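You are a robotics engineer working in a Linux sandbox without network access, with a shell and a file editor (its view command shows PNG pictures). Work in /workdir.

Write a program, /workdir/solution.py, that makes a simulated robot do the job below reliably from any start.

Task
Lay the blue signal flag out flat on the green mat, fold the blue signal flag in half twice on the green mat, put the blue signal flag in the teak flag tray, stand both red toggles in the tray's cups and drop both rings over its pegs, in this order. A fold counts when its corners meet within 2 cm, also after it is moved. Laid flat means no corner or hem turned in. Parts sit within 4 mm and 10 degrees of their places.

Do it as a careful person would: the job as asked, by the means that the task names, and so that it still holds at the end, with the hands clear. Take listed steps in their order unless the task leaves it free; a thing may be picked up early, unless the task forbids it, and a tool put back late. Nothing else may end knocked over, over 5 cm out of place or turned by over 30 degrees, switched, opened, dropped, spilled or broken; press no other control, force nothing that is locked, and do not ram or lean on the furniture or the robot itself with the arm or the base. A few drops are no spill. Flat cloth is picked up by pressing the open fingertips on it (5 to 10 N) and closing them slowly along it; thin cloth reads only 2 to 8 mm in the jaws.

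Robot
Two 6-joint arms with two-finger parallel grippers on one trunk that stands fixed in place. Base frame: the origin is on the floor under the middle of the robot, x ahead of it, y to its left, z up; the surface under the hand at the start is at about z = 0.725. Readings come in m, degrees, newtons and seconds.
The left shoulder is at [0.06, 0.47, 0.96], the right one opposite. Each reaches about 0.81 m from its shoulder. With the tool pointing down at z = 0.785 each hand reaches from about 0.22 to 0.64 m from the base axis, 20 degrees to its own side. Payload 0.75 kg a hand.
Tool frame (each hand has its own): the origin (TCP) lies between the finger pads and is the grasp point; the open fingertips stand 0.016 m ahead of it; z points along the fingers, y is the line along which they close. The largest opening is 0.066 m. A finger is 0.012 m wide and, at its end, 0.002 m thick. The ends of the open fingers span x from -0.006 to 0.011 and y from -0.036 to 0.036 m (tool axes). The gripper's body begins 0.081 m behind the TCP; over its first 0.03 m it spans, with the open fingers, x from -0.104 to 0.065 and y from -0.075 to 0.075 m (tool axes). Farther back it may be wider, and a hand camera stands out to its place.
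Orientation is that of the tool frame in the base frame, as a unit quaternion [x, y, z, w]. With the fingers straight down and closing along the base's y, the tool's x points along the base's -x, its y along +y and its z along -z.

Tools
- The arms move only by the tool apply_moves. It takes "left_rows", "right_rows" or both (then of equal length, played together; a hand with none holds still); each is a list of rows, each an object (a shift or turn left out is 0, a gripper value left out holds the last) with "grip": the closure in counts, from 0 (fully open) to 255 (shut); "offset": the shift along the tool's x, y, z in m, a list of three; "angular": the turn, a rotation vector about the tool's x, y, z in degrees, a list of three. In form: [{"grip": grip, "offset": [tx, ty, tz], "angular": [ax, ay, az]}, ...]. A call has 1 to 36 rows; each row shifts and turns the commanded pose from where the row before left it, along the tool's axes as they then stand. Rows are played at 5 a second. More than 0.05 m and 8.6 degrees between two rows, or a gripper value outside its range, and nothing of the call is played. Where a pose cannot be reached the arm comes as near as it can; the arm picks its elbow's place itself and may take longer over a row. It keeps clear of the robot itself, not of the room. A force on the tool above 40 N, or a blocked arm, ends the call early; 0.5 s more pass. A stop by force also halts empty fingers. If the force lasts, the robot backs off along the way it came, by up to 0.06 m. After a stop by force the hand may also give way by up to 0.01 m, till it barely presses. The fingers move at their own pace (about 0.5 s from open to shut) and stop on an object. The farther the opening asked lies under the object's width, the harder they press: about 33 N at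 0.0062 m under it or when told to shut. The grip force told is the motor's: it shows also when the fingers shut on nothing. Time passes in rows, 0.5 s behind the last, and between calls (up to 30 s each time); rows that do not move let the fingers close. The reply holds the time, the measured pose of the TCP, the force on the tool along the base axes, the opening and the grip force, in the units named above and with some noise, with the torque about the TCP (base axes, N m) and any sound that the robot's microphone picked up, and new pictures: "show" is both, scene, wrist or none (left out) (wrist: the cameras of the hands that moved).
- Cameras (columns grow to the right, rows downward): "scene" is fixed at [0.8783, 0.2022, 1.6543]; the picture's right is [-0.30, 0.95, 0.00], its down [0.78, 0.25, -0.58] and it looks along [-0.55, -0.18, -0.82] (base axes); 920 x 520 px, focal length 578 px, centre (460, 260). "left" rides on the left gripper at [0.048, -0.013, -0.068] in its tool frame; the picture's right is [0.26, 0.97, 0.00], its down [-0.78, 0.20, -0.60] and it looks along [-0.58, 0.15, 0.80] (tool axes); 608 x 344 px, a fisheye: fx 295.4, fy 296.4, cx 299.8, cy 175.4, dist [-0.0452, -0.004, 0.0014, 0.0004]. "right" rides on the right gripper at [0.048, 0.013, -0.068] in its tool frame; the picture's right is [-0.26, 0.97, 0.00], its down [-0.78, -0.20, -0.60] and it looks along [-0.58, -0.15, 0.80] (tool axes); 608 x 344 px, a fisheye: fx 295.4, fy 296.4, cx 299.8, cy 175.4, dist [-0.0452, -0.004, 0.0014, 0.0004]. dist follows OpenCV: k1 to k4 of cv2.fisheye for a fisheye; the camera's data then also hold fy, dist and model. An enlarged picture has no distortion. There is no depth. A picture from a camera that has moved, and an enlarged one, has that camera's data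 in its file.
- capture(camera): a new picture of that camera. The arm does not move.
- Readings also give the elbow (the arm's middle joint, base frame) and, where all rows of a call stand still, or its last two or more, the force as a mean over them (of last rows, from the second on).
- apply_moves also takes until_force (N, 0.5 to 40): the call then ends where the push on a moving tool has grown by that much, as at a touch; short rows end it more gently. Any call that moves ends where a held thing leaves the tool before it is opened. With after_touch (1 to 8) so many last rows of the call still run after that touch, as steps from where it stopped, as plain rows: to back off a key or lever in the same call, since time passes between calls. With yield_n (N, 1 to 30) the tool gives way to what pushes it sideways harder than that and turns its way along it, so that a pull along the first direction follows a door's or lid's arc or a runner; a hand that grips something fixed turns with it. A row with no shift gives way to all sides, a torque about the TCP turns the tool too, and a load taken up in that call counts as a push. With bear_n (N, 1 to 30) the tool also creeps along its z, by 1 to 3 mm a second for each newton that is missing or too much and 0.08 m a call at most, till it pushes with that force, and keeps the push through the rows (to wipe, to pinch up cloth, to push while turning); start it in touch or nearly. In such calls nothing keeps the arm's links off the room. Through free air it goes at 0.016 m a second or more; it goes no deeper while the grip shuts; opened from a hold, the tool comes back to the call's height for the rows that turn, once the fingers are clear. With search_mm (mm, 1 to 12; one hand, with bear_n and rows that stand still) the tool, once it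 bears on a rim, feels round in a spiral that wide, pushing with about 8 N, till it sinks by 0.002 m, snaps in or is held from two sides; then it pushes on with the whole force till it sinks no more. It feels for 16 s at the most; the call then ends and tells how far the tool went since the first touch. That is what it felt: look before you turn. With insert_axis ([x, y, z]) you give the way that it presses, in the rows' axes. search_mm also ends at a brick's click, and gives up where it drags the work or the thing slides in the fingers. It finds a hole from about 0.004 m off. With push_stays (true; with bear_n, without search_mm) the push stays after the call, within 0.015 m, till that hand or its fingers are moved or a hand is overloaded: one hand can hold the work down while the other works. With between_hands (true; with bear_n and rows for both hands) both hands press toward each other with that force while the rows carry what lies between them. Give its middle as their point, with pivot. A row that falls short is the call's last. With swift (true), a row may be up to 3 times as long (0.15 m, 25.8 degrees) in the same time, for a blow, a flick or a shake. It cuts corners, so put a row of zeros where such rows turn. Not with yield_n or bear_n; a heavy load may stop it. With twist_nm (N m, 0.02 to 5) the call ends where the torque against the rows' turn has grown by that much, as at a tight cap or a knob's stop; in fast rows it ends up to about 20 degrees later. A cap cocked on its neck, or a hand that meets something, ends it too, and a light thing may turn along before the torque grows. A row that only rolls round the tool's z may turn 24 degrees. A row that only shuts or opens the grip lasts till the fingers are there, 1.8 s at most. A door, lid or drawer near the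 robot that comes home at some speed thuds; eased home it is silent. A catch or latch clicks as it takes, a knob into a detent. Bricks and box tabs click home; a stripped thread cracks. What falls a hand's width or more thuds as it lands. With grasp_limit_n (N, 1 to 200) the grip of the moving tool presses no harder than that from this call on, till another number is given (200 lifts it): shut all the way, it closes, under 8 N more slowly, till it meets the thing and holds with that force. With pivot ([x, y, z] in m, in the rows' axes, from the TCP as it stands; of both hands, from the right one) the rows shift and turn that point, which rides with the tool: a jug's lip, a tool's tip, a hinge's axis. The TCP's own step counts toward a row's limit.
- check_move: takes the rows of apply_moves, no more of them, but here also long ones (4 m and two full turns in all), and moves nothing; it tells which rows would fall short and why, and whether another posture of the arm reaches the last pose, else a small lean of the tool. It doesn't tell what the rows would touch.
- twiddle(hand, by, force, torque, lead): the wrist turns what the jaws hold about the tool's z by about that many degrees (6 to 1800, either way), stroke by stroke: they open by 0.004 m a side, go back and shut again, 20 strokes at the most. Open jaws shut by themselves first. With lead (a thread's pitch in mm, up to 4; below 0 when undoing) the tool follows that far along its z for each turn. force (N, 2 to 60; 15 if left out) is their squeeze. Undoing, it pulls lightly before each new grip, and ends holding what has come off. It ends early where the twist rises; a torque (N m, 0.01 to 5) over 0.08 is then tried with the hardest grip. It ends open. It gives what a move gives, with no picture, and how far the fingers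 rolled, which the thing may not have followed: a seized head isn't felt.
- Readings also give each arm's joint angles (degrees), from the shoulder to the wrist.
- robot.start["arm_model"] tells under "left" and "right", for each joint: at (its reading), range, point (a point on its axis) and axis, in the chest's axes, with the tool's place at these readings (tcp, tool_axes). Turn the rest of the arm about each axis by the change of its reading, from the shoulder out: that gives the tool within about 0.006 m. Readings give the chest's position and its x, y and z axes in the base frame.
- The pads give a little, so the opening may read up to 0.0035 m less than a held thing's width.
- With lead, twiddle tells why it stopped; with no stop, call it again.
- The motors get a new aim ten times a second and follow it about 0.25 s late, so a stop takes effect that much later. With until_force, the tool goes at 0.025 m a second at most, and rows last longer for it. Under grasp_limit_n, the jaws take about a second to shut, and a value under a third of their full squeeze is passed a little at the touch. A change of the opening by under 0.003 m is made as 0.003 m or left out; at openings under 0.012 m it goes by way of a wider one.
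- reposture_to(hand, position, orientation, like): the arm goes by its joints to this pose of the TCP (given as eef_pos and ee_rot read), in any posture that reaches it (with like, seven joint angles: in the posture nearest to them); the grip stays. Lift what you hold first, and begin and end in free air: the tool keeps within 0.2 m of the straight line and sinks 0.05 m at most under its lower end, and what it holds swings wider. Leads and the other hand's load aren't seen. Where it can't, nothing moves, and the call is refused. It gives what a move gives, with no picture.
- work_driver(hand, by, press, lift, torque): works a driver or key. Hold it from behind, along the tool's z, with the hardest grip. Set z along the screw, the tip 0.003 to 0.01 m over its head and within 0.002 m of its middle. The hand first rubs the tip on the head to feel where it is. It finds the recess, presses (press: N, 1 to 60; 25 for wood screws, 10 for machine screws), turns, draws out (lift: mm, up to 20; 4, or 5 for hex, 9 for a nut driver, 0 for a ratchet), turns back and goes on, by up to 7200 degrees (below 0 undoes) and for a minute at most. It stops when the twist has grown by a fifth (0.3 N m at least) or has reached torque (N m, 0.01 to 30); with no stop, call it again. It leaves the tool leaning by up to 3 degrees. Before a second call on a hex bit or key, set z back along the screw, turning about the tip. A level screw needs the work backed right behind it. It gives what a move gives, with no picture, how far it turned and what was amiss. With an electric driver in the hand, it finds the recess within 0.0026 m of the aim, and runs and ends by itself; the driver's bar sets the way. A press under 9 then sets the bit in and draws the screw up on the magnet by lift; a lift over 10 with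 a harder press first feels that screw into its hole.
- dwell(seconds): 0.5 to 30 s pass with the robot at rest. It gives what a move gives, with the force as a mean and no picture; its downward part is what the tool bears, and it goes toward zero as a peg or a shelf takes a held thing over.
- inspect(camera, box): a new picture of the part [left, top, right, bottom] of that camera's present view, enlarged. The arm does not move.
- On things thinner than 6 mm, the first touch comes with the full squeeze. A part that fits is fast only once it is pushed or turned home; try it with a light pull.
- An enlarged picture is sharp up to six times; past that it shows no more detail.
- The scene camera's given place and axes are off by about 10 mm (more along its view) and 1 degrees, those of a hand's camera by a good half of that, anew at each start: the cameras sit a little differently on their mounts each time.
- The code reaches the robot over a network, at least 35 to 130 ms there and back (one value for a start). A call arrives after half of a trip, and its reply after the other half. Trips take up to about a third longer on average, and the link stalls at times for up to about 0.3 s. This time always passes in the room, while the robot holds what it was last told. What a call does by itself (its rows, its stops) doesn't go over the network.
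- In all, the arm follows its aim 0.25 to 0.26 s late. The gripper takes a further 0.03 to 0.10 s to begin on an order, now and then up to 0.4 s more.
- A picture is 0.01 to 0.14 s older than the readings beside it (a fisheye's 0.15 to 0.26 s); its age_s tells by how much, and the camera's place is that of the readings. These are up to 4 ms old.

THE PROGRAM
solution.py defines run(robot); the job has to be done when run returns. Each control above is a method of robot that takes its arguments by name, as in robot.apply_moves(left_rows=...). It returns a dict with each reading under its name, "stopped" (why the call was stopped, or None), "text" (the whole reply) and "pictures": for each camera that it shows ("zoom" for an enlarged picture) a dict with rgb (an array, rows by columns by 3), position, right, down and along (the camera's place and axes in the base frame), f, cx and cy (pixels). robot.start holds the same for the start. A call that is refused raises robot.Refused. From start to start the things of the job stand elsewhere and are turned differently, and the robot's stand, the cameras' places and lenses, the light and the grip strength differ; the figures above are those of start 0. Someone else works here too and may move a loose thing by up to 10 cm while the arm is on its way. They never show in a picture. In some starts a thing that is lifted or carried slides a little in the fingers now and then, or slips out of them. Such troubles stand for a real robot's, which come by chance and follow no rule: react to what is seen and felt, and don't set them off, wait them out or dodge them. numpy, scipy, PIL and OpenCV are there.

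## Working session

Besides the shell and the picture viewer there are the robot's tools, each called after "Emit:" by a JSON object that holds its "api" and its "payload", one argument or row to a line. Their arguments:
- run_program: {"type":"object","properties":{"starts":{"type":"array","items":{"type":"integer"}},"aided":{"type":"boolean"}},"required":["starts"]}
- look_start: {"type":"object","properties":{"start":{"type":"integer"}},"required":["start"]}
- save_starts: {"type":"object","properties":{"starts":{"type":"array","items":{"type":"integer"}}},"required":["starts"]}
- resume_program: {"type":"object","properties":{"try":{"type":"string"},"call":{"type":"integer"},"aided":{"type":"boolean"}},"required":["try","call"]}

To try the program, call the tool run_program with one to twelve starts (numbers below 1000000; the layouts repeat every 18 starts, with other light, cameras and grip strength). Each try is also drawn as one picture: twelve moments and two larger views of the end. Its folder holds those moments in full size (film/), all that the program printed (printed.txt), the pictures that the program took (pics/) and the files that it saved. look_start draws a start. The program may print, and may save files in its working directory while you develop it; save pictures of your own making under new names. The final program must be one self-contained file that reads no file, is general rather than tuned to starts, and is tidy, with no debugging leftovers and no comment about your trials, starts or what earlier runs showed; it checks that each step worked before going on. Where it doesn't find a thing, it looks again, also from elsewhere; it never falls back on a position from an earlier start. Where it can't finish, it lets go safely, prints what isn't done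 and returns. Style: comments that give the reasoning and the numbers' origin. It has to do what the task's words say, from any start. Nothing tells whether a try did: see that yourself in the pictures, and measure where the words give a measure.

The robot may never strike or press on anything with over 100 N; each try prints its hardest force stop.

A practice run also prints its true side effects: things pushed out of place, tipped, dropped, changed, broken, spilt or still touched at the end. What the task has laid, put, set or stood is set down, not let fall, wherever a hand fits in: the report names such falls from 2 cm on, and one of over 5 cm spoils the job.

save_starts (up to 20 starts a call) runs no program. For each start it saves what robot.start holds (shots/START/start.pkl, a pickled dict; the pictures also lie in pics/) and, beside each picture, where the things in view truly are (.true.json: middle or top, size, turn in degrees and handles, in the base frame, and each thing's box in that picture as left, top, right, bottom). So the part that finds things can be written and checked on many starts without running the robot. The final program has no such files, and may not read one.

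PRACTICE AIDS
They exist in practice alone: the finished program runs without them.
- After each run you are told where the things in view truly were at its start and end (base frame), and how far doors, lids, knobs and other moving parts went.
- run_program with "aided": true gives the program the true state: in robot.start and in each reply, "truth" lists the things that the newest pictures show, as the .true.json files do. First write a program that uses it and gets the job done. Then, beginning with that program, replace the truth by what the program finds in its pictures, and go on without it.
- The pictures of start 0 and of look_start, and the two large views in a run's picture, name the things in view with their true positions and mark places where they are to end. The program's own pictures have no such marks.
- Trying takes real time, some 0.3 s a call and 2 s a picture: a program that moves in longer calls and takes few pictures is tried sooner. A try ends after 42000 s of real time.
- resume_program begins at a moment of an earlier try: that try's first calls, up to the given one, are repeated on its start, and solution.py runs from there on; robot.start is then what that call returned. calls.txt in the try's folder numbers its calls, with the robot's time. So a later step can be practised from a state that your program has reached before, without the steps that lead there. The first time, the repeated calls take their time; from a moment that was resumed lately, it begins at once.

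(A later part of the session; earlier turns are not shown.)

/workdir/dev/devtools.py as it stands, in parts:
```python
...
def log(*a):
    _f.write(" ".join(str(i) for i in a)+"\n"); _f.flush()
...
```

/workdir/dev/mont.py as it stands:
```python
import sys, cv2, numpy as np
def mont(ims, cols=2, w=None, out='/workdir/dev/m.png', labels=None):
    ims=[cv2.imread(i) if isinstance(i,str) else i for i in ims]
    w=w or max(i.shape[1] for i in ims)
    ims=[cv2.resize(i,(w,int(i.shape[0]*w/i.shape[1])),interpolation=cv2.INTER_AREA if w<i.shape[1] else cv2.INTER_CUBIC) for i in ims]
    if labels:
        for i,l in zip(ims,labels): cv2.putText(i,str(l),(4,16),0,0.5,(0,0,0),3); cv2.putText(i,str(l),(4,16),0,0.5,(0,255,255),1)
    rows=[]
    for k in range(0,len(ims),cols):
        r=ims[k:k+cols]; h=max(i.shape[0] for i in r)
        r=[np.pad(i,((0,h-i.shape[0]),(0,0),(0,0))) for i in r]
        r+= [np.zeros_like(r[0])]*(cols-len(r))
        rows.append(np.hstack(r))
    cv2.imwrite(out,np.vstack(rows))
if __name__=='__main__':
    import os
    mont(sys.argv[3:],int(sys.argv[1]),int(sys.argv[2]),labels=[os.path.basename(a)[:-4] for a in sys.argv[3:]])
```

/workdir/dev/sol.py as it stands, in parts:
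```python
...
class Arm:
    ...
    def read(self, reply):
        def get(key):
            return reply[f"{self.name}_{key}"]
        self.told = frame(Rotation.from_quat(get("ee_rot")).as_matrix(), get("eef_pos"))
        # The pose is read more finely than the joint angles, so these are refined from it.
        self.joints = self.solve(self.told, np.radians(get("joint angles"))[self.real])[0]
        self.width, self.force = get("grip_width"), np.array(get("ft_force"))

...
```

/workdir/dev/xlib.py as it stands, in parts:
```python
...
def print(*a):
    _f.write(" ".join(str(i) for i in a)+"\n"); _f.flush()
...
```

View /workdir/dev/m.png

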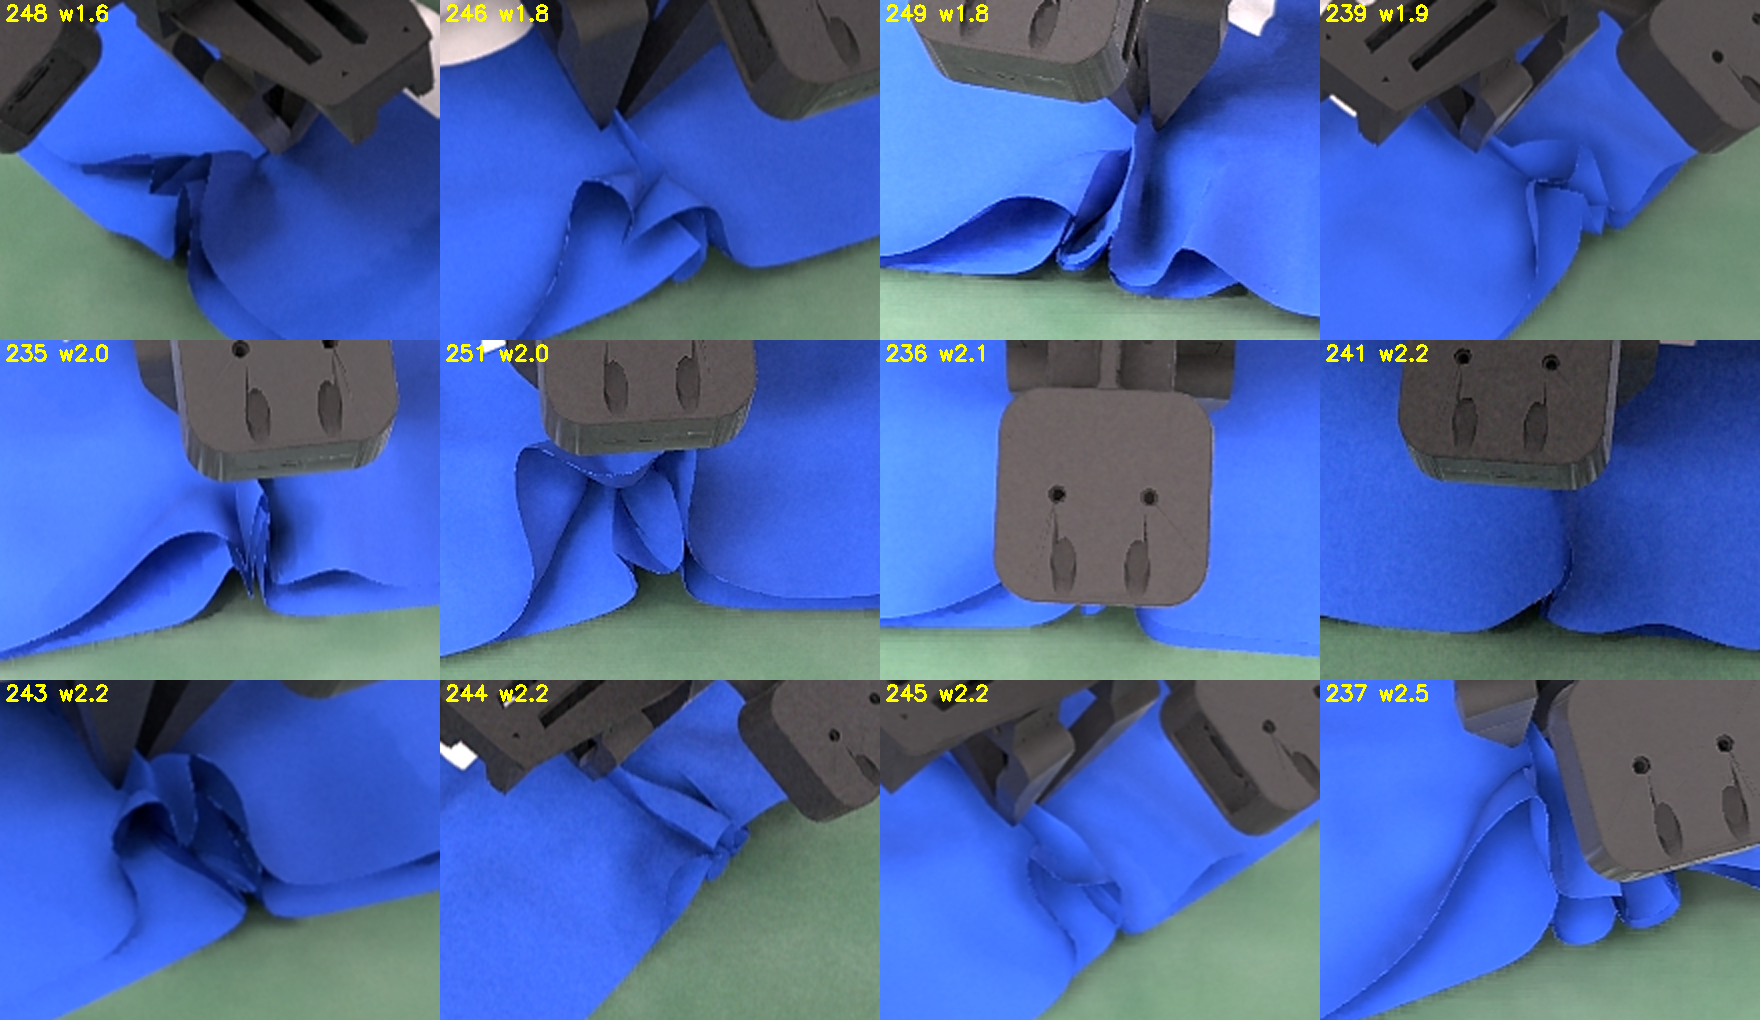

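```bash
cd /workdir && grep -n "grasp_limit_n" dev/*.py src_old*/6*.py src_old*/4*.py | grep -v "^dev/sol.py" | sed 's/:.*grasp_limit_n=\([^,)]*\).*/ \1/' | sort | uniq -c | head -60; cat dev/e_pinch.py; cat dev/e_lift.py; cat dev/e_ab.py
```

```text
      1 dev/g2.py 200
      1 dev/g2.py:86:    rest=[0,3][k%2]; limit=[{},{'grasp_limit_n':12}][k//2%2]; back=[0.045,0.055,0.065][k//4]; log('mode',rest,limit,back)
      1 dev/x4.py 40
      1 src_old5/65_fold.py 20
      1 src_old5/65_fold.py 200
      1 src_old6/65_fold.py 20
      1 src_old6/65_fold.py 200
      1 src_old7/65_fold.py 20
      1 src_old7/65_fold.py 200
VARIANT=open('/workdir/dev/variant.txt').read().strip()
@guarded
def run(robot):
    rig,mat=begin(robot)
    arm=min(rig.arms,key=lambda a:tips_of(a.pose)[2]); other=rig.other(arm)
    arm.grip=255*(1-0.065/JAW); arm.push=-10*UP; arm.command=arm.joints+arm.bend(arm.joints,arm.push)
    goal=rolled(arm.pose,0.0)
    tip=tips_of(arm.pose); v=rig.look(rig.scene)
    def side(tag):
        dbg('keep',rig,tag,rig.close_up(rig.scene,v,box_corners(tip-[0.0,0.05,0],tip+[0.07,0.05,0.03])))
        dbg('keep',rig,tag,rig.look(arm))
    side('open')
    stages,force=eval(VARIANT); log(VARIANT)
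    if force!=10: bear(rig,[arm],force)
    for st in stages:
        stroke(rig,{arm:goal},force,{arm:[[w/1000 for w in st]]})
        side(f'w{st[-1]}')
    shape(rig,'pinched')
    take_up(rig,[arm])
    T=arm.pose
    for h in (0.06,0.19):
        rig.move({arm:shifted(T,UP*h)},0.15,rest=1)
        shape(rig,f'h{h}'); log(truth(rig)[0].get('centre'))
        if h<0.1: side('h60')
@guarded
def run(robot):
    rig,mat=begin(robot)
    arm=min(rig.arms,key=lambda a:a.width); other=rig.other(arm)
    arm.grip=255; arm.push=-10*UP; arm.command=arm.joints+arm.bend(arm.joints,arm.push)
    shape(rig,'pinched')
    tip=tips_of(arm.pose)
    def side(tag):
        tip=tips_of(arm.pose)
        v=rig.look(other); dbg('keep',rig,tag,v)
        v=rig.look(rig.scene); dbg('keep',rig,tag,rig.close_up(rig.scene,v,box_corners(at(tip,TABLE)-[0.08,0.1,0],tip+[0.1,0.1,0.02])))
        dbg('arm',rig,tag,arm)
    rig.travel({other:tips_at([0.40,-0.13,TABLE+0.06],attitude(75,30))},0.05,jaws={other:JAW})
    side('p')
    take_up(rig,[arm])
    T=arm.pose
    for h in (0.12,0.17,0.21):
        rig.move({arm:shifted(T,UP*h)},0.15,rest=1)
        shape(rig,f'h{h}'); side(f'h{int(h*1000)}')
STARTS=[235,236,237,239,241,243,244,245,246,248,249,251]
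SW={ # pre (ahead of the start), start height, start tilt, rows
 'now':(0,0.158,25,[(0.113,0.112,22),(0.032,0.052,16),(0.006,0.025,9),(0.0,0.014,6)]),
 'fastlo':(0,0.150,25,[(0.099,0.09,22),(0.015,0.036,14),(0,0.016,6)]),
 'back8':(0.10,0.158,25,[(0.228,0.158,25),(0.113,0.10,22),(0.032,0.046,16),(0,0.016,6)]),
 'back1':(0.06,0.158,25,[(0.228,0.158,25),(0.099,0.10,22),(0.015,0.042,14),(0,0.016,6)]),
 'tilt':(0,0.150,45,[(0.099,0.09,42),(0.015,0.036,26),(0,0.016,10)]),
 'medlo':(0,0.140,25,[(0.128,0.082,22),(0.04,0.036,16),(0,0.016,6)]),
}
def fold1(rig,corners,place,k):
    arms, opening, force, goals = rig.arms, 0.044, 9.0, {}
    for arm, near, far in zip(arms, corners, corners[::-1]):
        along = unit(far.point - near.point)
        inward = -arm.side * np.cross(UP, along)
        spot = (near.point + far.point) / 2 + 0.016 * inward + (0.001 if arm is rig.right else -0.002) * along
        goals[arm] = tips_at(spot, leaning(arm, [spot + UP * 0.04], bearing(inward), 5))
    rig.travel(lifted(goals, 0.04), 0.05, jaws={arm: opening for arm in arms})
    press(rig, goals, force, {arm: opening for arm in arms}, 0.006)
    dbg('aim', rig, goals)
    pinch(rig, goals, force, opening)
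    dbg('pinched', rig)
    taken = {arm: arm.pose for arm in arms}
    span = min(np.linalg.norm(tips_of(taken[rig.left]) - tips_of(taken[rig.right])) + 0.003, FLAG[1] - 0.034)
    start = FOLD_LINE - 0.258
    def hands(x, height, tilt):
        return {arm: tips_at([x, place[1] + arm.side * span / 2, TABLE + height], tilted(attitude(-arm.side * 90, 5), AHEAD, tilt)) for arm in arms}
    def by_arm(steps): return {arm: [step[arm] for step in steps] for arm in arms}
    take_up(rig, arms); names=list(SW)
    for j in range(9):
        name=names[(k+j)%6]; pre,h,t0,rows=SW[name]
        x = np.mean([tips_of(a.pose)[0] for a in arms])
        first=lifted(taken,0.03) if j==0 else hands(x-0.02,0.05,0)
        rig.move(by_arm([first, hands(0.40, 0.16, 0), hands(start+pre, h, t0)]), 0.14, rest=3)
        if not has_cloth(arms): raise Trouble('lost')
        swing(rig, by_arm([hands(FOLD_LINE - 0.03 - way, height, tilt) for way, height, tilt in rows]))
        rig.move(hands(FOLD_LINE, 0.006, -22), 0.06, show='wrist'); pairs(rig,name); C=true_corners(rig)
        if j>=5 and (C is None or max(np.linalg.norm((C[0]-C[3])[:2]),np.linalg.norm((C[1]-C[2])[:2]))<0.016): break
    release(rig, hands(FOLD_LINE, 0.006, -22)); pairs(rig,'FOLD1')

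def viewer(rig,arm,goal,hem):
    o=rig.other(arm); best=None
    for yaw in (25,30,35,40,45,50,60):
        for d in (0.10,0.12,0.14):
            for lean in (15,25,5):
                b=-o.side*yaw; T=tips_at(hem-heading(b)*d+UP*0.012,attitude(b,lean))
                if platform_gap(T)>0.008 and min(hand_gap(T,shifted(goal,UP*h)) for h in (0,0.03,0.06))>0.015 and o.stretch(T)<REACH and o.posture(T) is not None:
                    return T
def steps(a,b): return list(np.arange(a,b-1e-4,-0.0033)[1:])
def closing(rig,arm,goal,force,a,b):
    s=steps(a,max(b,0.012)); st=[list(x) for x in np.array_split(s,max(1,round(len(s)/4)))]+([[0,0,0]] if b==0 else [])
    stroke(rig,{arm:goal},force,{arm:st})
def again(rig,arm,goal,force,side):
    rig.run({arm:[arm.joints]*2},push={arm:-UP}); p=tips_of(arm.pose); T=tips_at(p,goal[:3,:3])
    rig.move({arm:shifted(T,UP*0.009)},0.04); rig.hold([arm],3,jaws={arm:0.065}); side('re'); shape(rig,'re')
    rig.move({arm:T},0.03,free=False); bear(rig,[arm],force); stroke(rig,{arm:goal},force,{arm:[[0.065]]})
    log('   again',mm(tips_of(arm.pose)-p))
PV=['base','two0','hard','two35','soft','wiggle']
def trial(rig,mat,arm,name):
    C=fresh(rig); other=rig.other(arm); left,right=at(C[0],TABLE),at(C[1],TABLE)
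    opening,force,yaw=0.065,{'hard':17.0,'soft':5.5}.get(name,10.0),bearing(left-right)-90
    hem=(left+right)/2; spot=hem+0.06*heading(yaw)+0.001*LEFT
    goal=tips_at(spot,leaning(arm,[spot+UP*0.05],yaw)); V=viewer(rig,arm,goal,hem)
    rig.travel({arm:shifted(goal,UP*0.05),other:resting_place(other)},0.07,jaws={arm:opening,other:JAW})
    press(rig,{arm:goal},force,{arm:opening},0.012); dbg('aim2',rig,arm,goal)
    log("   viewer",None if V is None else (mm(tips_of(V)),round(bearing(-V[:3,0]))))
    if V is not None: rig.travel({other:V},0.05,rest=2)
    v=rig.look(other)
    def side(tag): dbg('keep',rig,f'{name}_{tag}_',rig.close_up(other,v,box_corners(hem-[0,0.055,0.003],hem+[0.01,0.055,0.07])))
    stroke(rig,{arm:goal},force,{arm:[[opening]]})
    if name=='two0':
        closing(rig,arm,goal,force,0.065,0); side('first'); log('   first',arm.width); again(rig,arm,goal,force,side)
    if name=='two35':
        closing(rig,arm,goal,force,0.065,0.035); side('first'); again(rig,arm,goal,force,side)
    if name=='wiggle':
        stroke(rig,{arm:goal},force,{arm:[[.058,.05,.056],[.046,.038,.046],[.038,.03,.038],[.03,.025]]}); side('mid')
        stroke(rig,{arm:goal},force,{arm:[[.02,.028,.02],[.012,.02,.012],[0,0,0]]})
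    else:
        closing(rig,arm,goal,force,0.065,0.025); side('mid'); closing(rig,arm,goal,force,0.025,0)
    side('shut'); shape(rig,'pinched'); take_up(rig,[arm]); w=arm.width; T=arm.pose
    rig.move({arm:shifted(T,UP*0.03)},0.08,rest=1); side('up')
    log('TRIAL',name,round(w*1000,1),round(arm.width*1000,1))
    rig.travel({other:resting_place(other)},0.07)
    return T
@guarded
def run(robot):
    rig,mat=begin(robot); k=STARTS.index(START) if START in STARTS else 0
    keeper=TrayKeeper(rig); retire(rig,rig.arms); place=choose_place(rig,mat)
    keeper.find(); keeper.make_room(0.32, place[1] - FLAG[1] / 2 - 0.012)
    fold1(rig,lay_flat(rig,mat,place),place,k)
    outline = corners_from([at([FOLD_LINE - DOUBLED + 0.068, place[1]] + way[:2] * [0.068, FLAG[1] / 2], TABLE) for way in DIAGONALS])
    arm = rig.right if place[1] < 0 else rig.left
    for j in range(4):
        for _ in range(2):
            C=fresh(rig)
            if abs(np.linalg.norm(C[0]-C[1])-FLAG[1])<0.016: break
            survey = Survey(rig, mat, outline)
            if survey.corners: spread(rig, survey, [FOLD_LINE - DOUBLED, place[1]], 0.055)
            pairs(rig,'spread')
        T=trial(rig,mat,arm,PV[(k+j+3*(k//6))%6])
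        if j==3: break
        rig.move({arm:shifted(T,UP*0.01)},0.08); rig.hold([arm],2,jaws={arm:0.05}); rig.move({arm:shifted(T,UP*0.09)},0.12)
    for h in (0.12,0.19):
        rig.move({arm:shifted(T,UP*h)},0.15,rest=1); shape(rig,f'h{h}')
```

```bash
cd /workdir && for r in 030 031 032 033 034 035 036 037 038 039 040 044 045 046; do echo "$r: $(for d in runs/${r}_start*; do grep -E '^Q FOLD2' $d/log.txt | head -1 | awk '{printf "%s ",$5}'; done)"; done; grep -E 'stroke|grip' runs/057_start248/log.txt | sed -n 7,18p;  grep -E 'stroke|grip' runs/057_start237/log.txt | sed -n 7,16p
```

```text
030: 
031: 
032: 
033: 65 32 114 63 327 221 48 36 270 337 
034: 69 62 87 176 28 188 155 
035: 53 136 50 33 33 74 47 57 50 26 114 149 
036: 159 134 125 127 28 38 135 30 152 45 147 35 
037: 53 30 31 55 23 30 31 48 17 28 18 
038: 43 49 161 58 120 44 111 45 46 75 99 197 
039: 46 63 28 20 21 38 27 23 62 
040: 
044: 83 43 52 24 30 86 39 64 33 50 130 84 
045: 39 151 21 127 43 229 17 60 123 26 182 117 
046: 29 96 33 24 35 67 28 65 18 46 
     stroke r -0.34 z1.5 F8 w63.3 | 
     stroke r 0.22 z1.2 F10 w51.0 | 
     stroke r -0.12 z1.3 F10 w38.0 | 
     stroke r -0.24 z1.3 F10 w25.1 | 
     stroke r 0.21 z1.4 F11 w11.8 | 
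     stroke r -0.36 z1.5 F11 w1.5 | 
   grip r w1.5 33.4
   grip r w1.6 20.4
     stroke r -0.27 z1.3 F18 w13.8 | 
     stroke r -0.28 z1.3 F19 w29.1 | 
     stroke r 0.06 z1.3 F18 w47.4 | 
     stroke r 0.06 z1.2 F18 w64.5 | 
     stroke r -0.22 z1.2 F16 w64.7 | 
     stroke r 0.12 z1.0 F20 w51.0 | 
     stroke r 0.12 z1.0 F18 w38.1 | 
     stroke r 0.12 z1.0 F18 w24.9 | 
     stroke r 0.12 z1.0 F19 w12.9 | 
     stroke r 0.12 z1.0 F16 w2.2 | 
   grip r w2.2 29.2
   grip r w2.5 17.8
     stroke r 0.12 z1.0 F18 w14.8 | 
     stroke r 0.24 z1.0 F18 w29.7 | 
```

```bash
cd /workdir && for d in runs/053_start*; do echo $d $(grep -E '^TRIAL|^Q h0.19' $d/log.txt | cut -c1-32 | sed 's/TRIAL//' | tr '\n' '|'); done; ls runs/053_start235/*.jpg | head -40
```

```text
runs/053_start235 base 2.0 2.0| two0 2.2 2.2| hard 2.2 2.2| two35 2.5 2.5|Q h0.19 t361 MAX 104 H 72 at [|
runs/053_start236 two0 2.1 2.1| hard 2.3 2.1| two35 2.3 2.3| soft 2.5 2.5|Q h0.19 t371 MAX 70 H 69 at [3|
runs/053_start237 hard 2.2 2.2| two35 2.2 2.2| soft 2.2 2.2| wiggle 0.0 0.0|Q h0.19 t306 MAX 351 H 351 at |
runs/053_start239 two35 2.2 2.2| soft 2.2 2.2| wiggle 2.2 2.2| base 2.6 2.6|Q h0.19 t342 MAX 54 H 49 at [3|
runs/053_start241 soft 1.8 1.8| wiggle 2.2 2.2| base 2.8 2.8| two0 3.2 3.2|Q h0.19 t365 MAX 54 H 39 at [3|
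runs/053_start243 wiggle 2.6 2.6| base 2.2 2.2| two0 2.6 2.6| hard 0.0 0.0|Q h0.19 t325 MAX 357 H 357 at |
runs/053_start244 two35 2.0 2.0| soft 2.0 2.0| wiggle 2.2 2.2| base 2.0 2.0|Q h0.19 t328 MAX 35 H 35 at [3|
runs/053_start245 soft 1.9 1.9| wiggle 2.2 2.2| base 2.2 2.2| two0 3.0 3.0|Q h0.19 t346 MAX 73 H 60 at [3|
runs/053_start246 wiggle 1.8 1.8| base 2.1 2.1| two0 2.6 2.6| hard 2.6 2.3|Q h0.19 t315 MAX 52 H 50 at [3|
runs/053_start248 base 2.0 2.0| two0 2.5 2.4| hard 0.0 0.0| two35 0.0 0.0|Q h0.19 t347 MAX 357 H 357 at |
runs/053_start249 two0 2.3 2.3| hard 1.8 1.8| two35 2.3 2.3| soft 2.1 2.1|Q h0.19 t335 MAX 40 H 40 at [3|
runs/053_start251 hard 2.3 2.3| two35 2.3 2.3| soft 2.3 2.3| wiggle 2.3 2.3|Q h0.19 t316 MAX 86 H 71 at [3|
runs/053_start235/s01_trayr.jpg
runs/053_start235/s02_trayr.jpg
runs/053_start235/s03_sidesl.jpg
runs/053_start235/s04_sidesr.jpg
runs/053_start235/s05_sidesl.jpg
runs/053_start235/s06_sidesr.jpg
runs/053_start235/s07_base_mid_l.jpg
runs/053_start235/s08_base_shut_l.jpg
runs/053_start235/s09_base_up_l.jpg
runs/053_start235/s10_sidesl.jpg
runs/053_start235/s11_sidesr.jpg
runs/053_start235/s12_sidesl.jpg
runs/053_start235/s13_sidesr.jpg
runs/053_start235/s14_two0_first_l.jpg
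runs/053_start235/s15_two0_re_l.jpg
runs/053_start235/s16_two0_mid_l.jpg
runs/053_start235/s17_two0_shut_l.jpg
runs/053_start235/s18_two0_up_l.jpg
runs/053_start235/s19_sidesl.jpg
runs/053_start235/s20_sidesr.jpg
runs/053_start235/s21_sidesl.jpg
runs/053_start235/s22_sidesr.jpg
runs/053_start235/s23_hard_mid_l.jpg
runs/053_start235/s24_hard_shut_l.jpg
runs/053_start235/s25_hard_up_l.jpg
runs/053_start235/s26_sidesl.jpg
runs/053_start235/s27_sidesr.jpg
runs/053_start235/s28_sidesl.jpg
runs/053_start235/s29_sidesr.jpg
runs/053_start235/s30_two35_first_l.jpg
runs/053_start235/s31_two35_re_l.jpg
runs/053_start235/s32_two35_mid_l.jpg
runs/053_start235/s33_two35_shut_l.jpg
runs/053_start235/s34_two35_up_l.jpg
```

```bash
cd /workdir && python3 dev/mont.py 4 440 runs/053_start235/s07* runs/053_start235/s08* runs/053_start248/s07* runs/053_start248/s08* runs/053_start241/s07* runs/053_start241/s08* runs/053_start245/s07* runs/053_start245/s08* runs/053_start239/s07* runs/053_start239/s08* runs/053_start239/s09* runs/053_start239/s10* runs/053_start244/s07* runs/053_start244/s08* runs/053_start244/s09* runs/053_start244/s10*; ls runs/053_start239/s0[789]* runs/053_start239/s10*
```

```text
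runs/053_start239/s07_two35_first_l.jpg
runs/053_start239/s08_two35_re_l.jpg
runs/053_start239/s09_two35_mid_l.jpg
runs/053_start239/s10_two35_shut_l.jpg
```

View /workdir/dev/m.png

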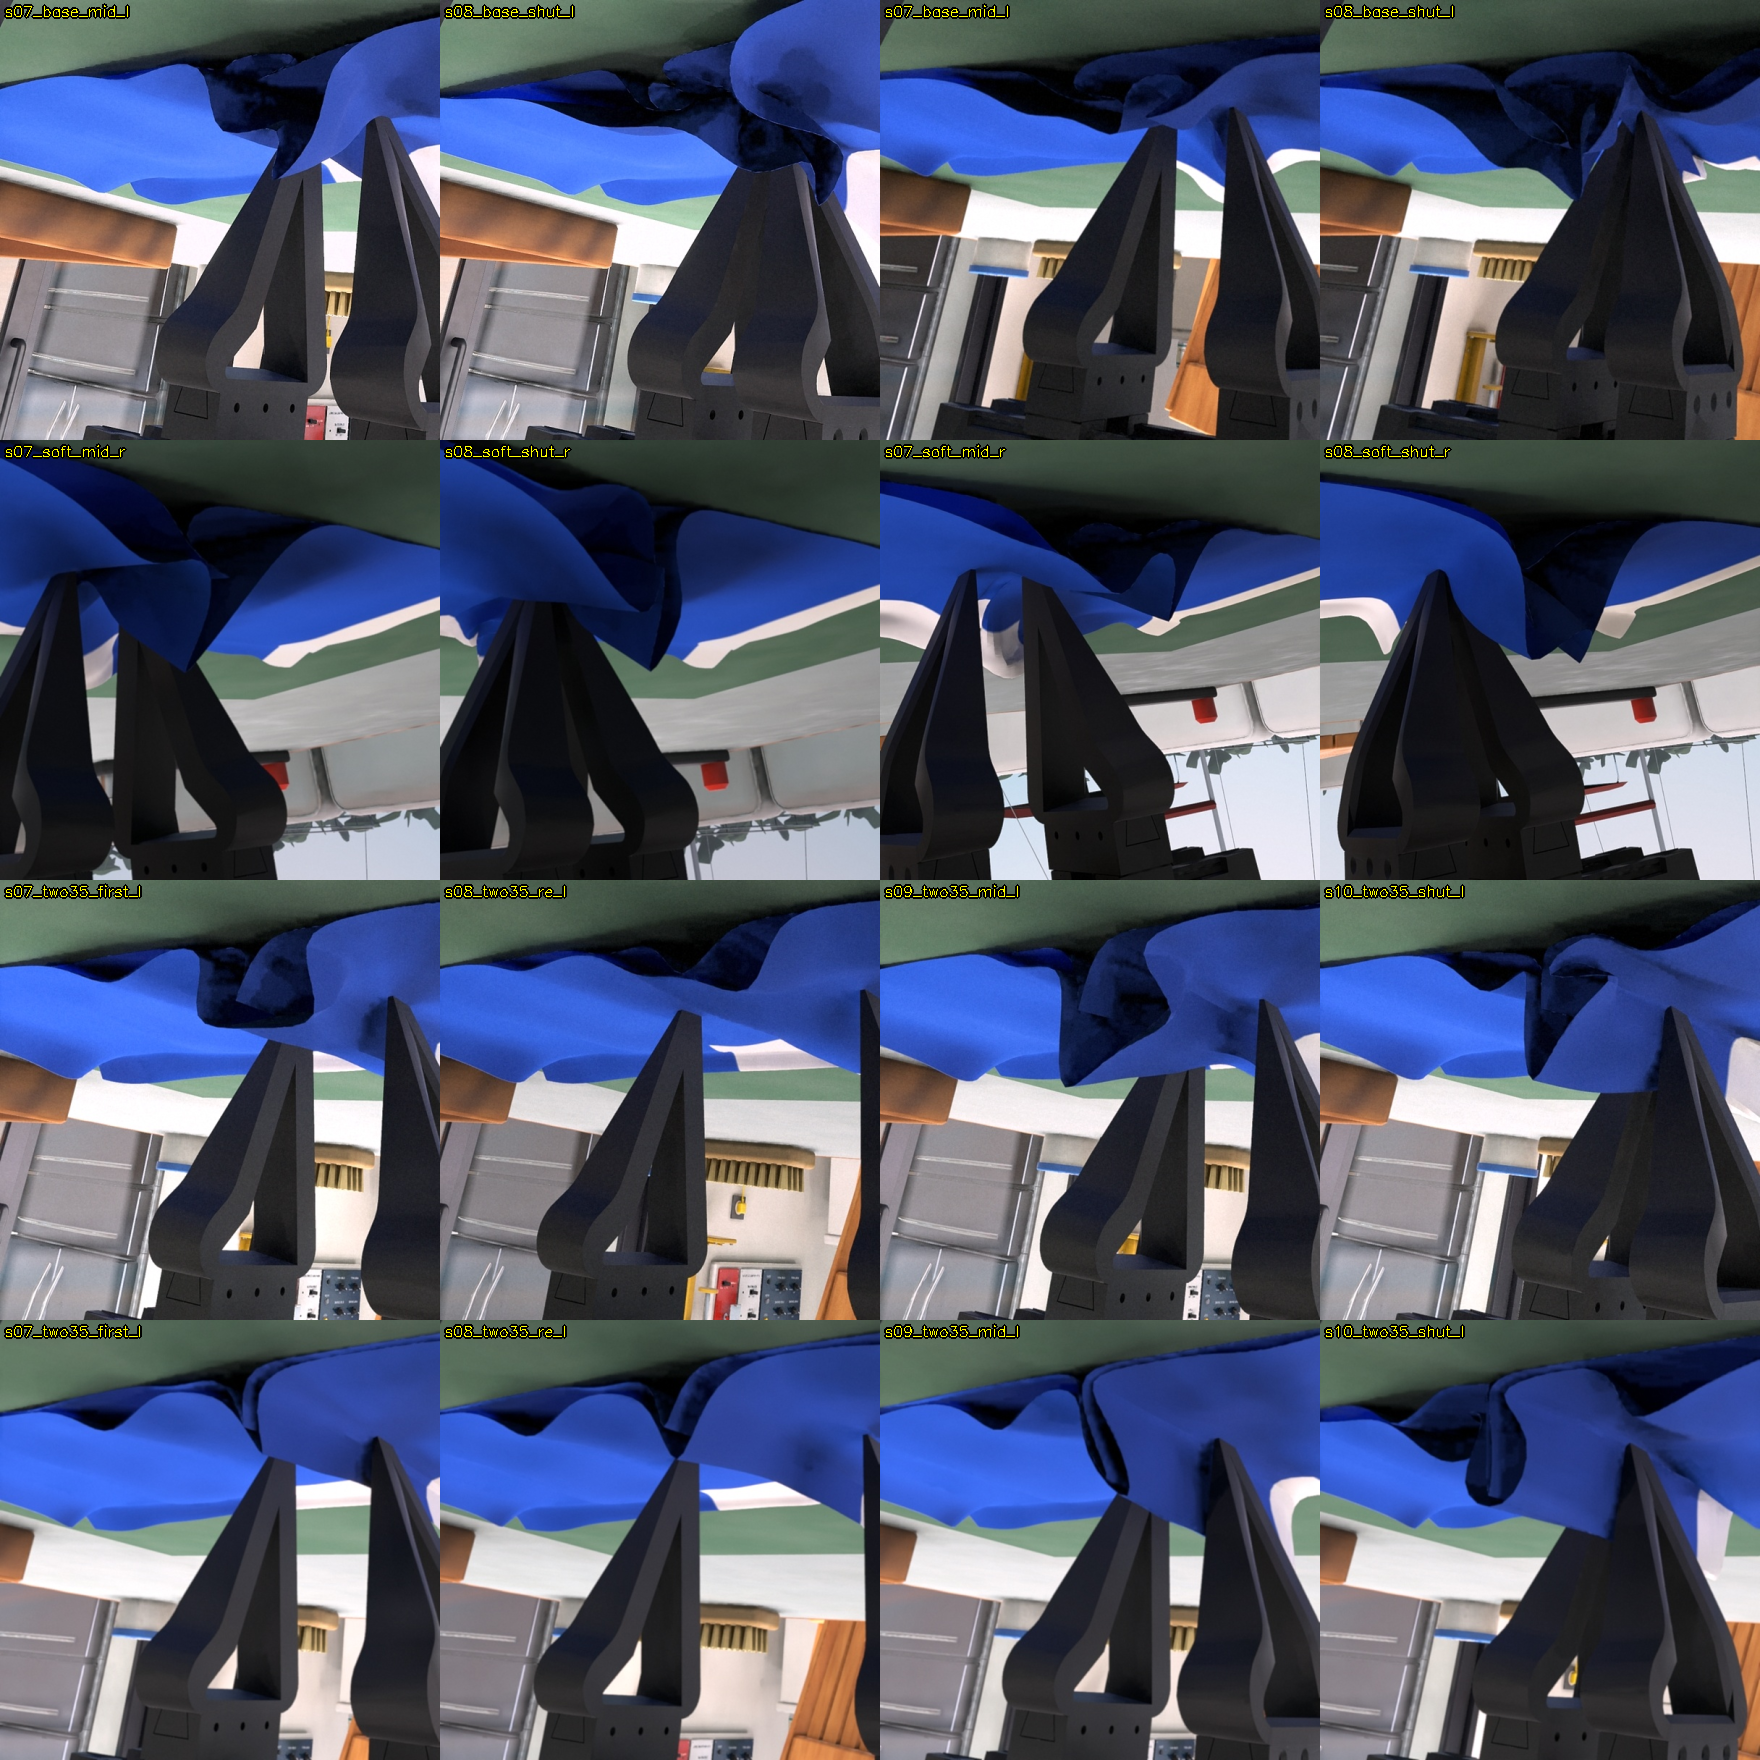

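```bash
cd /workdir && cat > /tmp/c.py <<'EOF'
import glob,re,sys,numpy as np
num=lambda s:np.array([float(x) for x in re.findall(r'-?\d+\.?\d*',s)])
for run in sys.argv[1:]:
  for d in sorted(glob.glob(f'runs/{run}_start*')):
    L=open(d+'/log.txt').read().split('\n')
    try:
        f=[l for l in L if l.startswith('P FOLD1')][0]; v=num(f.split('short/in/z')[1])
        y0,y1=v[9],v[11]; mid=(2*y0-v[1]+2*y1+v[5])/4
        a=[l for l in L if l.startswith('   aim2')]; i=[k for k,l in enumerate(L) if l.startswith('Q pinched')][0]
        a=[l for l in L[:i] if l.startswith('   aim2')][-1]; vs=num(a.split('vs truth')[1])[0]
        def Q(tag):
            q=[l for l in L if l.startswith('Q '+tag)][0]; v=num(q.split(' at ')[1]); return v[:2],v[2:14].reshape(4,3)
        m,C=Q('pinched'); rot=np.arctan2((C[0,0]+C[3,0]-C[1,0]-C[2,0]),(C[0,1]+C[3,1]-C[1,1]-C[2,1])); rot0=np.arctan2(2*v[8]-v[0]-2*v[10]+v[4],756)
        off=m[1]-mid-vs+(rot)*63*(1 if v[8]>400 else -1)
        m2,F=Q('FOLD2'); g=[l for l in L[i:] if l.startswith('   grip')][0]
        print(d[5:],a.split()[1],f'aim {vs:3.0f} shift {m[1]-mid:5.1f} rot {np.degrees(rot-rot0):5.1f} off {off:5.1f} span {(C[0,1]+C[3,1]-C[1,1]-C[2,1])/2:4.0f} | w-b y {(F[0,1]+F[3,1]-F[1,1]-F[2,1])/2:6.1f} x {(F[0,0]+F[3,0]-F[1,0]-F[2,0])/2:6.1f} MAX',np.linalg.norm(F[:,None]-F,axis=2).max().round(),g.split()[2])
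    except Exception as e: print(d,repr(e))
EOF
python3 /tmp/c.py 046 047 052 054
```

```text
runs/046_start216 IndexError('list index out of range')
runs/046_start217 IndexError('list index out of range')
runs/046_start218 IndexError('list index out of range')
runs/046_start219 IndexError('list index out of range')
runs/046_start220 IndexError('list index out of range')
runs/046_start221 IndexError('list index out of range')
runs/046_start222 IndexError('list index out of range')
runs/046_start223 IndexError('list index out of range')
runs/046_start224 IndexError('list index out of range')
runs/046_start228 IndexError('list index out of range')
runs/046_start230 IndexError('list index out of range')
runs/046_start232 IndexError('list index out of range')
047_start235 r aim   1 shift   3.2 rot  -3.5 off  -1.9 span  278 | w-b y   -1.0 x    4.0 MAX 25.0 w2.0
047_start236 l aim   5 shift  -3.5 rot  -0.8 off  -8.9 span  293 | w-b y  -11.5 x   -2.5 MAX 27.0 w2.1
047_start237 r aim   2 shift   8.8 rot  -3.8 off   2.7 span  294 | w-b y   29.5 x  -22.0 MAX 81.0 w2.5
047_start239 r aim   2 shift   2.8 rot   0.1 off   1.3 span  304 | w-b y    2.5 x   -9.0 MAX 20.0 w2.6
047_start241 l aim   4 shift  -3.8 rot  -0.4 off  -7.0 span  294 | w-b y   -0.5 x   -0.5 MAX 33.0 w2.0
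047_start243 l aim   1 shift  -3.0 rot   3.4 off   0.4 span  298 | w-b y   -0.5 x   13.0 MAX 27.0 w1.9
047_start244 r aim  -3 shift   5.0 rot  -4.8 off   3.2 span  290 | w-b y   28.5 x  -29.0 MAX 152.0 w2.0
047_start245 l aim   3 shift   0.2 rot  -0.8 off  -3.1 span  308 | w-b y   30.0 x   -7.5 MAX 132.0 w1.9
047_start246 l aim   3 shift  -6.2 rot   0.0 off  -8.8 span  292 | w-b y  -16.0 x   16.5 MAX 44.0 w2.1
047_start248 r aim   2 shift   1.5 rot  -0.4 off  -0.2 span  296 | w-b y    3.0 x  -10.5 MAX 27.0 w1.8
047_start249 r aim   1 shift   0.0 rot   0.1 off  -0.7 span  306 | w-b y    3.0 x   -2.0 MAX 27.0 w2.1
047_start251 r aim  -1 shift   1.0 rot   0.3 off   2.3 span  278 | w-b y    0.5 x   10.0 MAX 22.0 w2.0
052_start235 r aim   9 shift   3.8 rot   2.2 off -10.3 span  290 | w-b y   22.5 x  -10.5 MAX 152.0 w1.8
052_start236 l aim   1 shift  10.8 rot   3.3 off   4.9 span  264 | w-b y   18.5 x   20.5 MAX 42.0 w2.1
052_start237 r aim   0 shift   4.2 rot   3.5 off  -0.3 span  298 | w-b y   24.5 x    0.0 MAX 138.0 w1.7
052_start239 r aim   0 shift  -1.5 rot   1.3 off  -4.2 span  305 | w-b y    3.0 x   16.5 MAX 28.0 w2.2
052_start241 l aim  -3 shift   1.2 rot  -2.4 off   7.3 span  306 | w-b y   15.0 x  -16.5 MAX 28.0 w2.4
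052_start243 l aim  -1 shift   1.2 rot   1.6 off  -1.0 span  278 | w-b y    5.5 x   -1.5 MAX 143.0 w1.9
052_start244 r aim  -1 shift  -2.0 rot   0.3 off  -2.5 span  312 | w-b y   11.0 x    4.5 MAX 20.0 w2.2
052_start245 l aim   3 shift  14.0 rot   3.3 off   4.8 span  286 | w-b y   12.0 x   -4.0 MAX 36.0 w2.2
052_start246 l aim  -3 shift   4.0 rot   0.7 off   4.8 span  310 | w-b y   11.5 x    7.5 MAX 25.0 w2.1
052_start248 r aim  -2 shift  -6.0 rot  -2.5 off  -2.8 span  288 | w-b y   -4.5 x  -28.0 MAX 37.0 w1.8
052_start249 r aim   8 shift  -0.5 rot  -1.2 off  -9.7 span  282 | w-b y    6.5 x    9.5 MAX 44.0 w2.1
052_start251 r aim   0 shift  -0.2 rot  -1.2 off   1.8 span  294 | w-b y    0.0 x  -22.0 MAX 36.0 w2.6
054_start235 r aim   2 shift  -1.8 rot  -0.6 off  -3.3 span  315 | w-b y   20.5 x   -5.5 MAX 38.0 w2.7
054_start236 l aim   2 shift  -0.2 rot  -1.3 off  -2.8 span  296 | w-b y    3.5 x   12.5 MAX 22.0 w2.1
054_start237 r aim   3 shift  -2.0 rot   1.4 off  -3.2 span  318 | w-b y  -11.0 x    9.0 MAX 21.0 w2.0
054_start239 r aim   3 shift   4.0 rot  -3.7 off  -1.9 span  309 | w-b y    0.0 x  -13.5 MAX 22.0 w1.6
054_start241 l aim   1 shift   8.5 rot  -3.6 off   4.8 span  302 | w-b y    6.0 x    3.5 MAX 25.0 w1.6
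054_start243 l aim   2 shift  -4.0 rot   2.3 off  -2.5 span  302 | w-b y  -12.5 x   13.5 MAX 31.0 w2.2
054_start244 r aim   3 shift   2.8 rot  -3.5 off  -3.5 span  310 | w-b y    4.0 x  -17.0 MAX 35.0 w1.5
054_start245 l aim   5 shift  -9.0 rot   2.9 off  -9.2 span  300 | w-b y  -31.0 x   20.5 MAX 51.0 w1.9
054_start246 l aim   4 shift  -3.8 rot   4.4 off  -1.6 span  296 | w-b y   -2.0 x   11.5 MAX 32.0 w2.1
054_start248 r aim  -1 shift   2.2 rot  -1.2 off   2.3 span  312 | w-b y  -12.0 x  -10.0 MAX 27.0 w1.6
runs/054_start249 IndexError('list index out of range')
054_start251 r aim   0 shift   1.2 rot  -0.3 off   1.1 span  316 | w-b y   -9.5 x   17.5 MAX 64.0 w1.7
```

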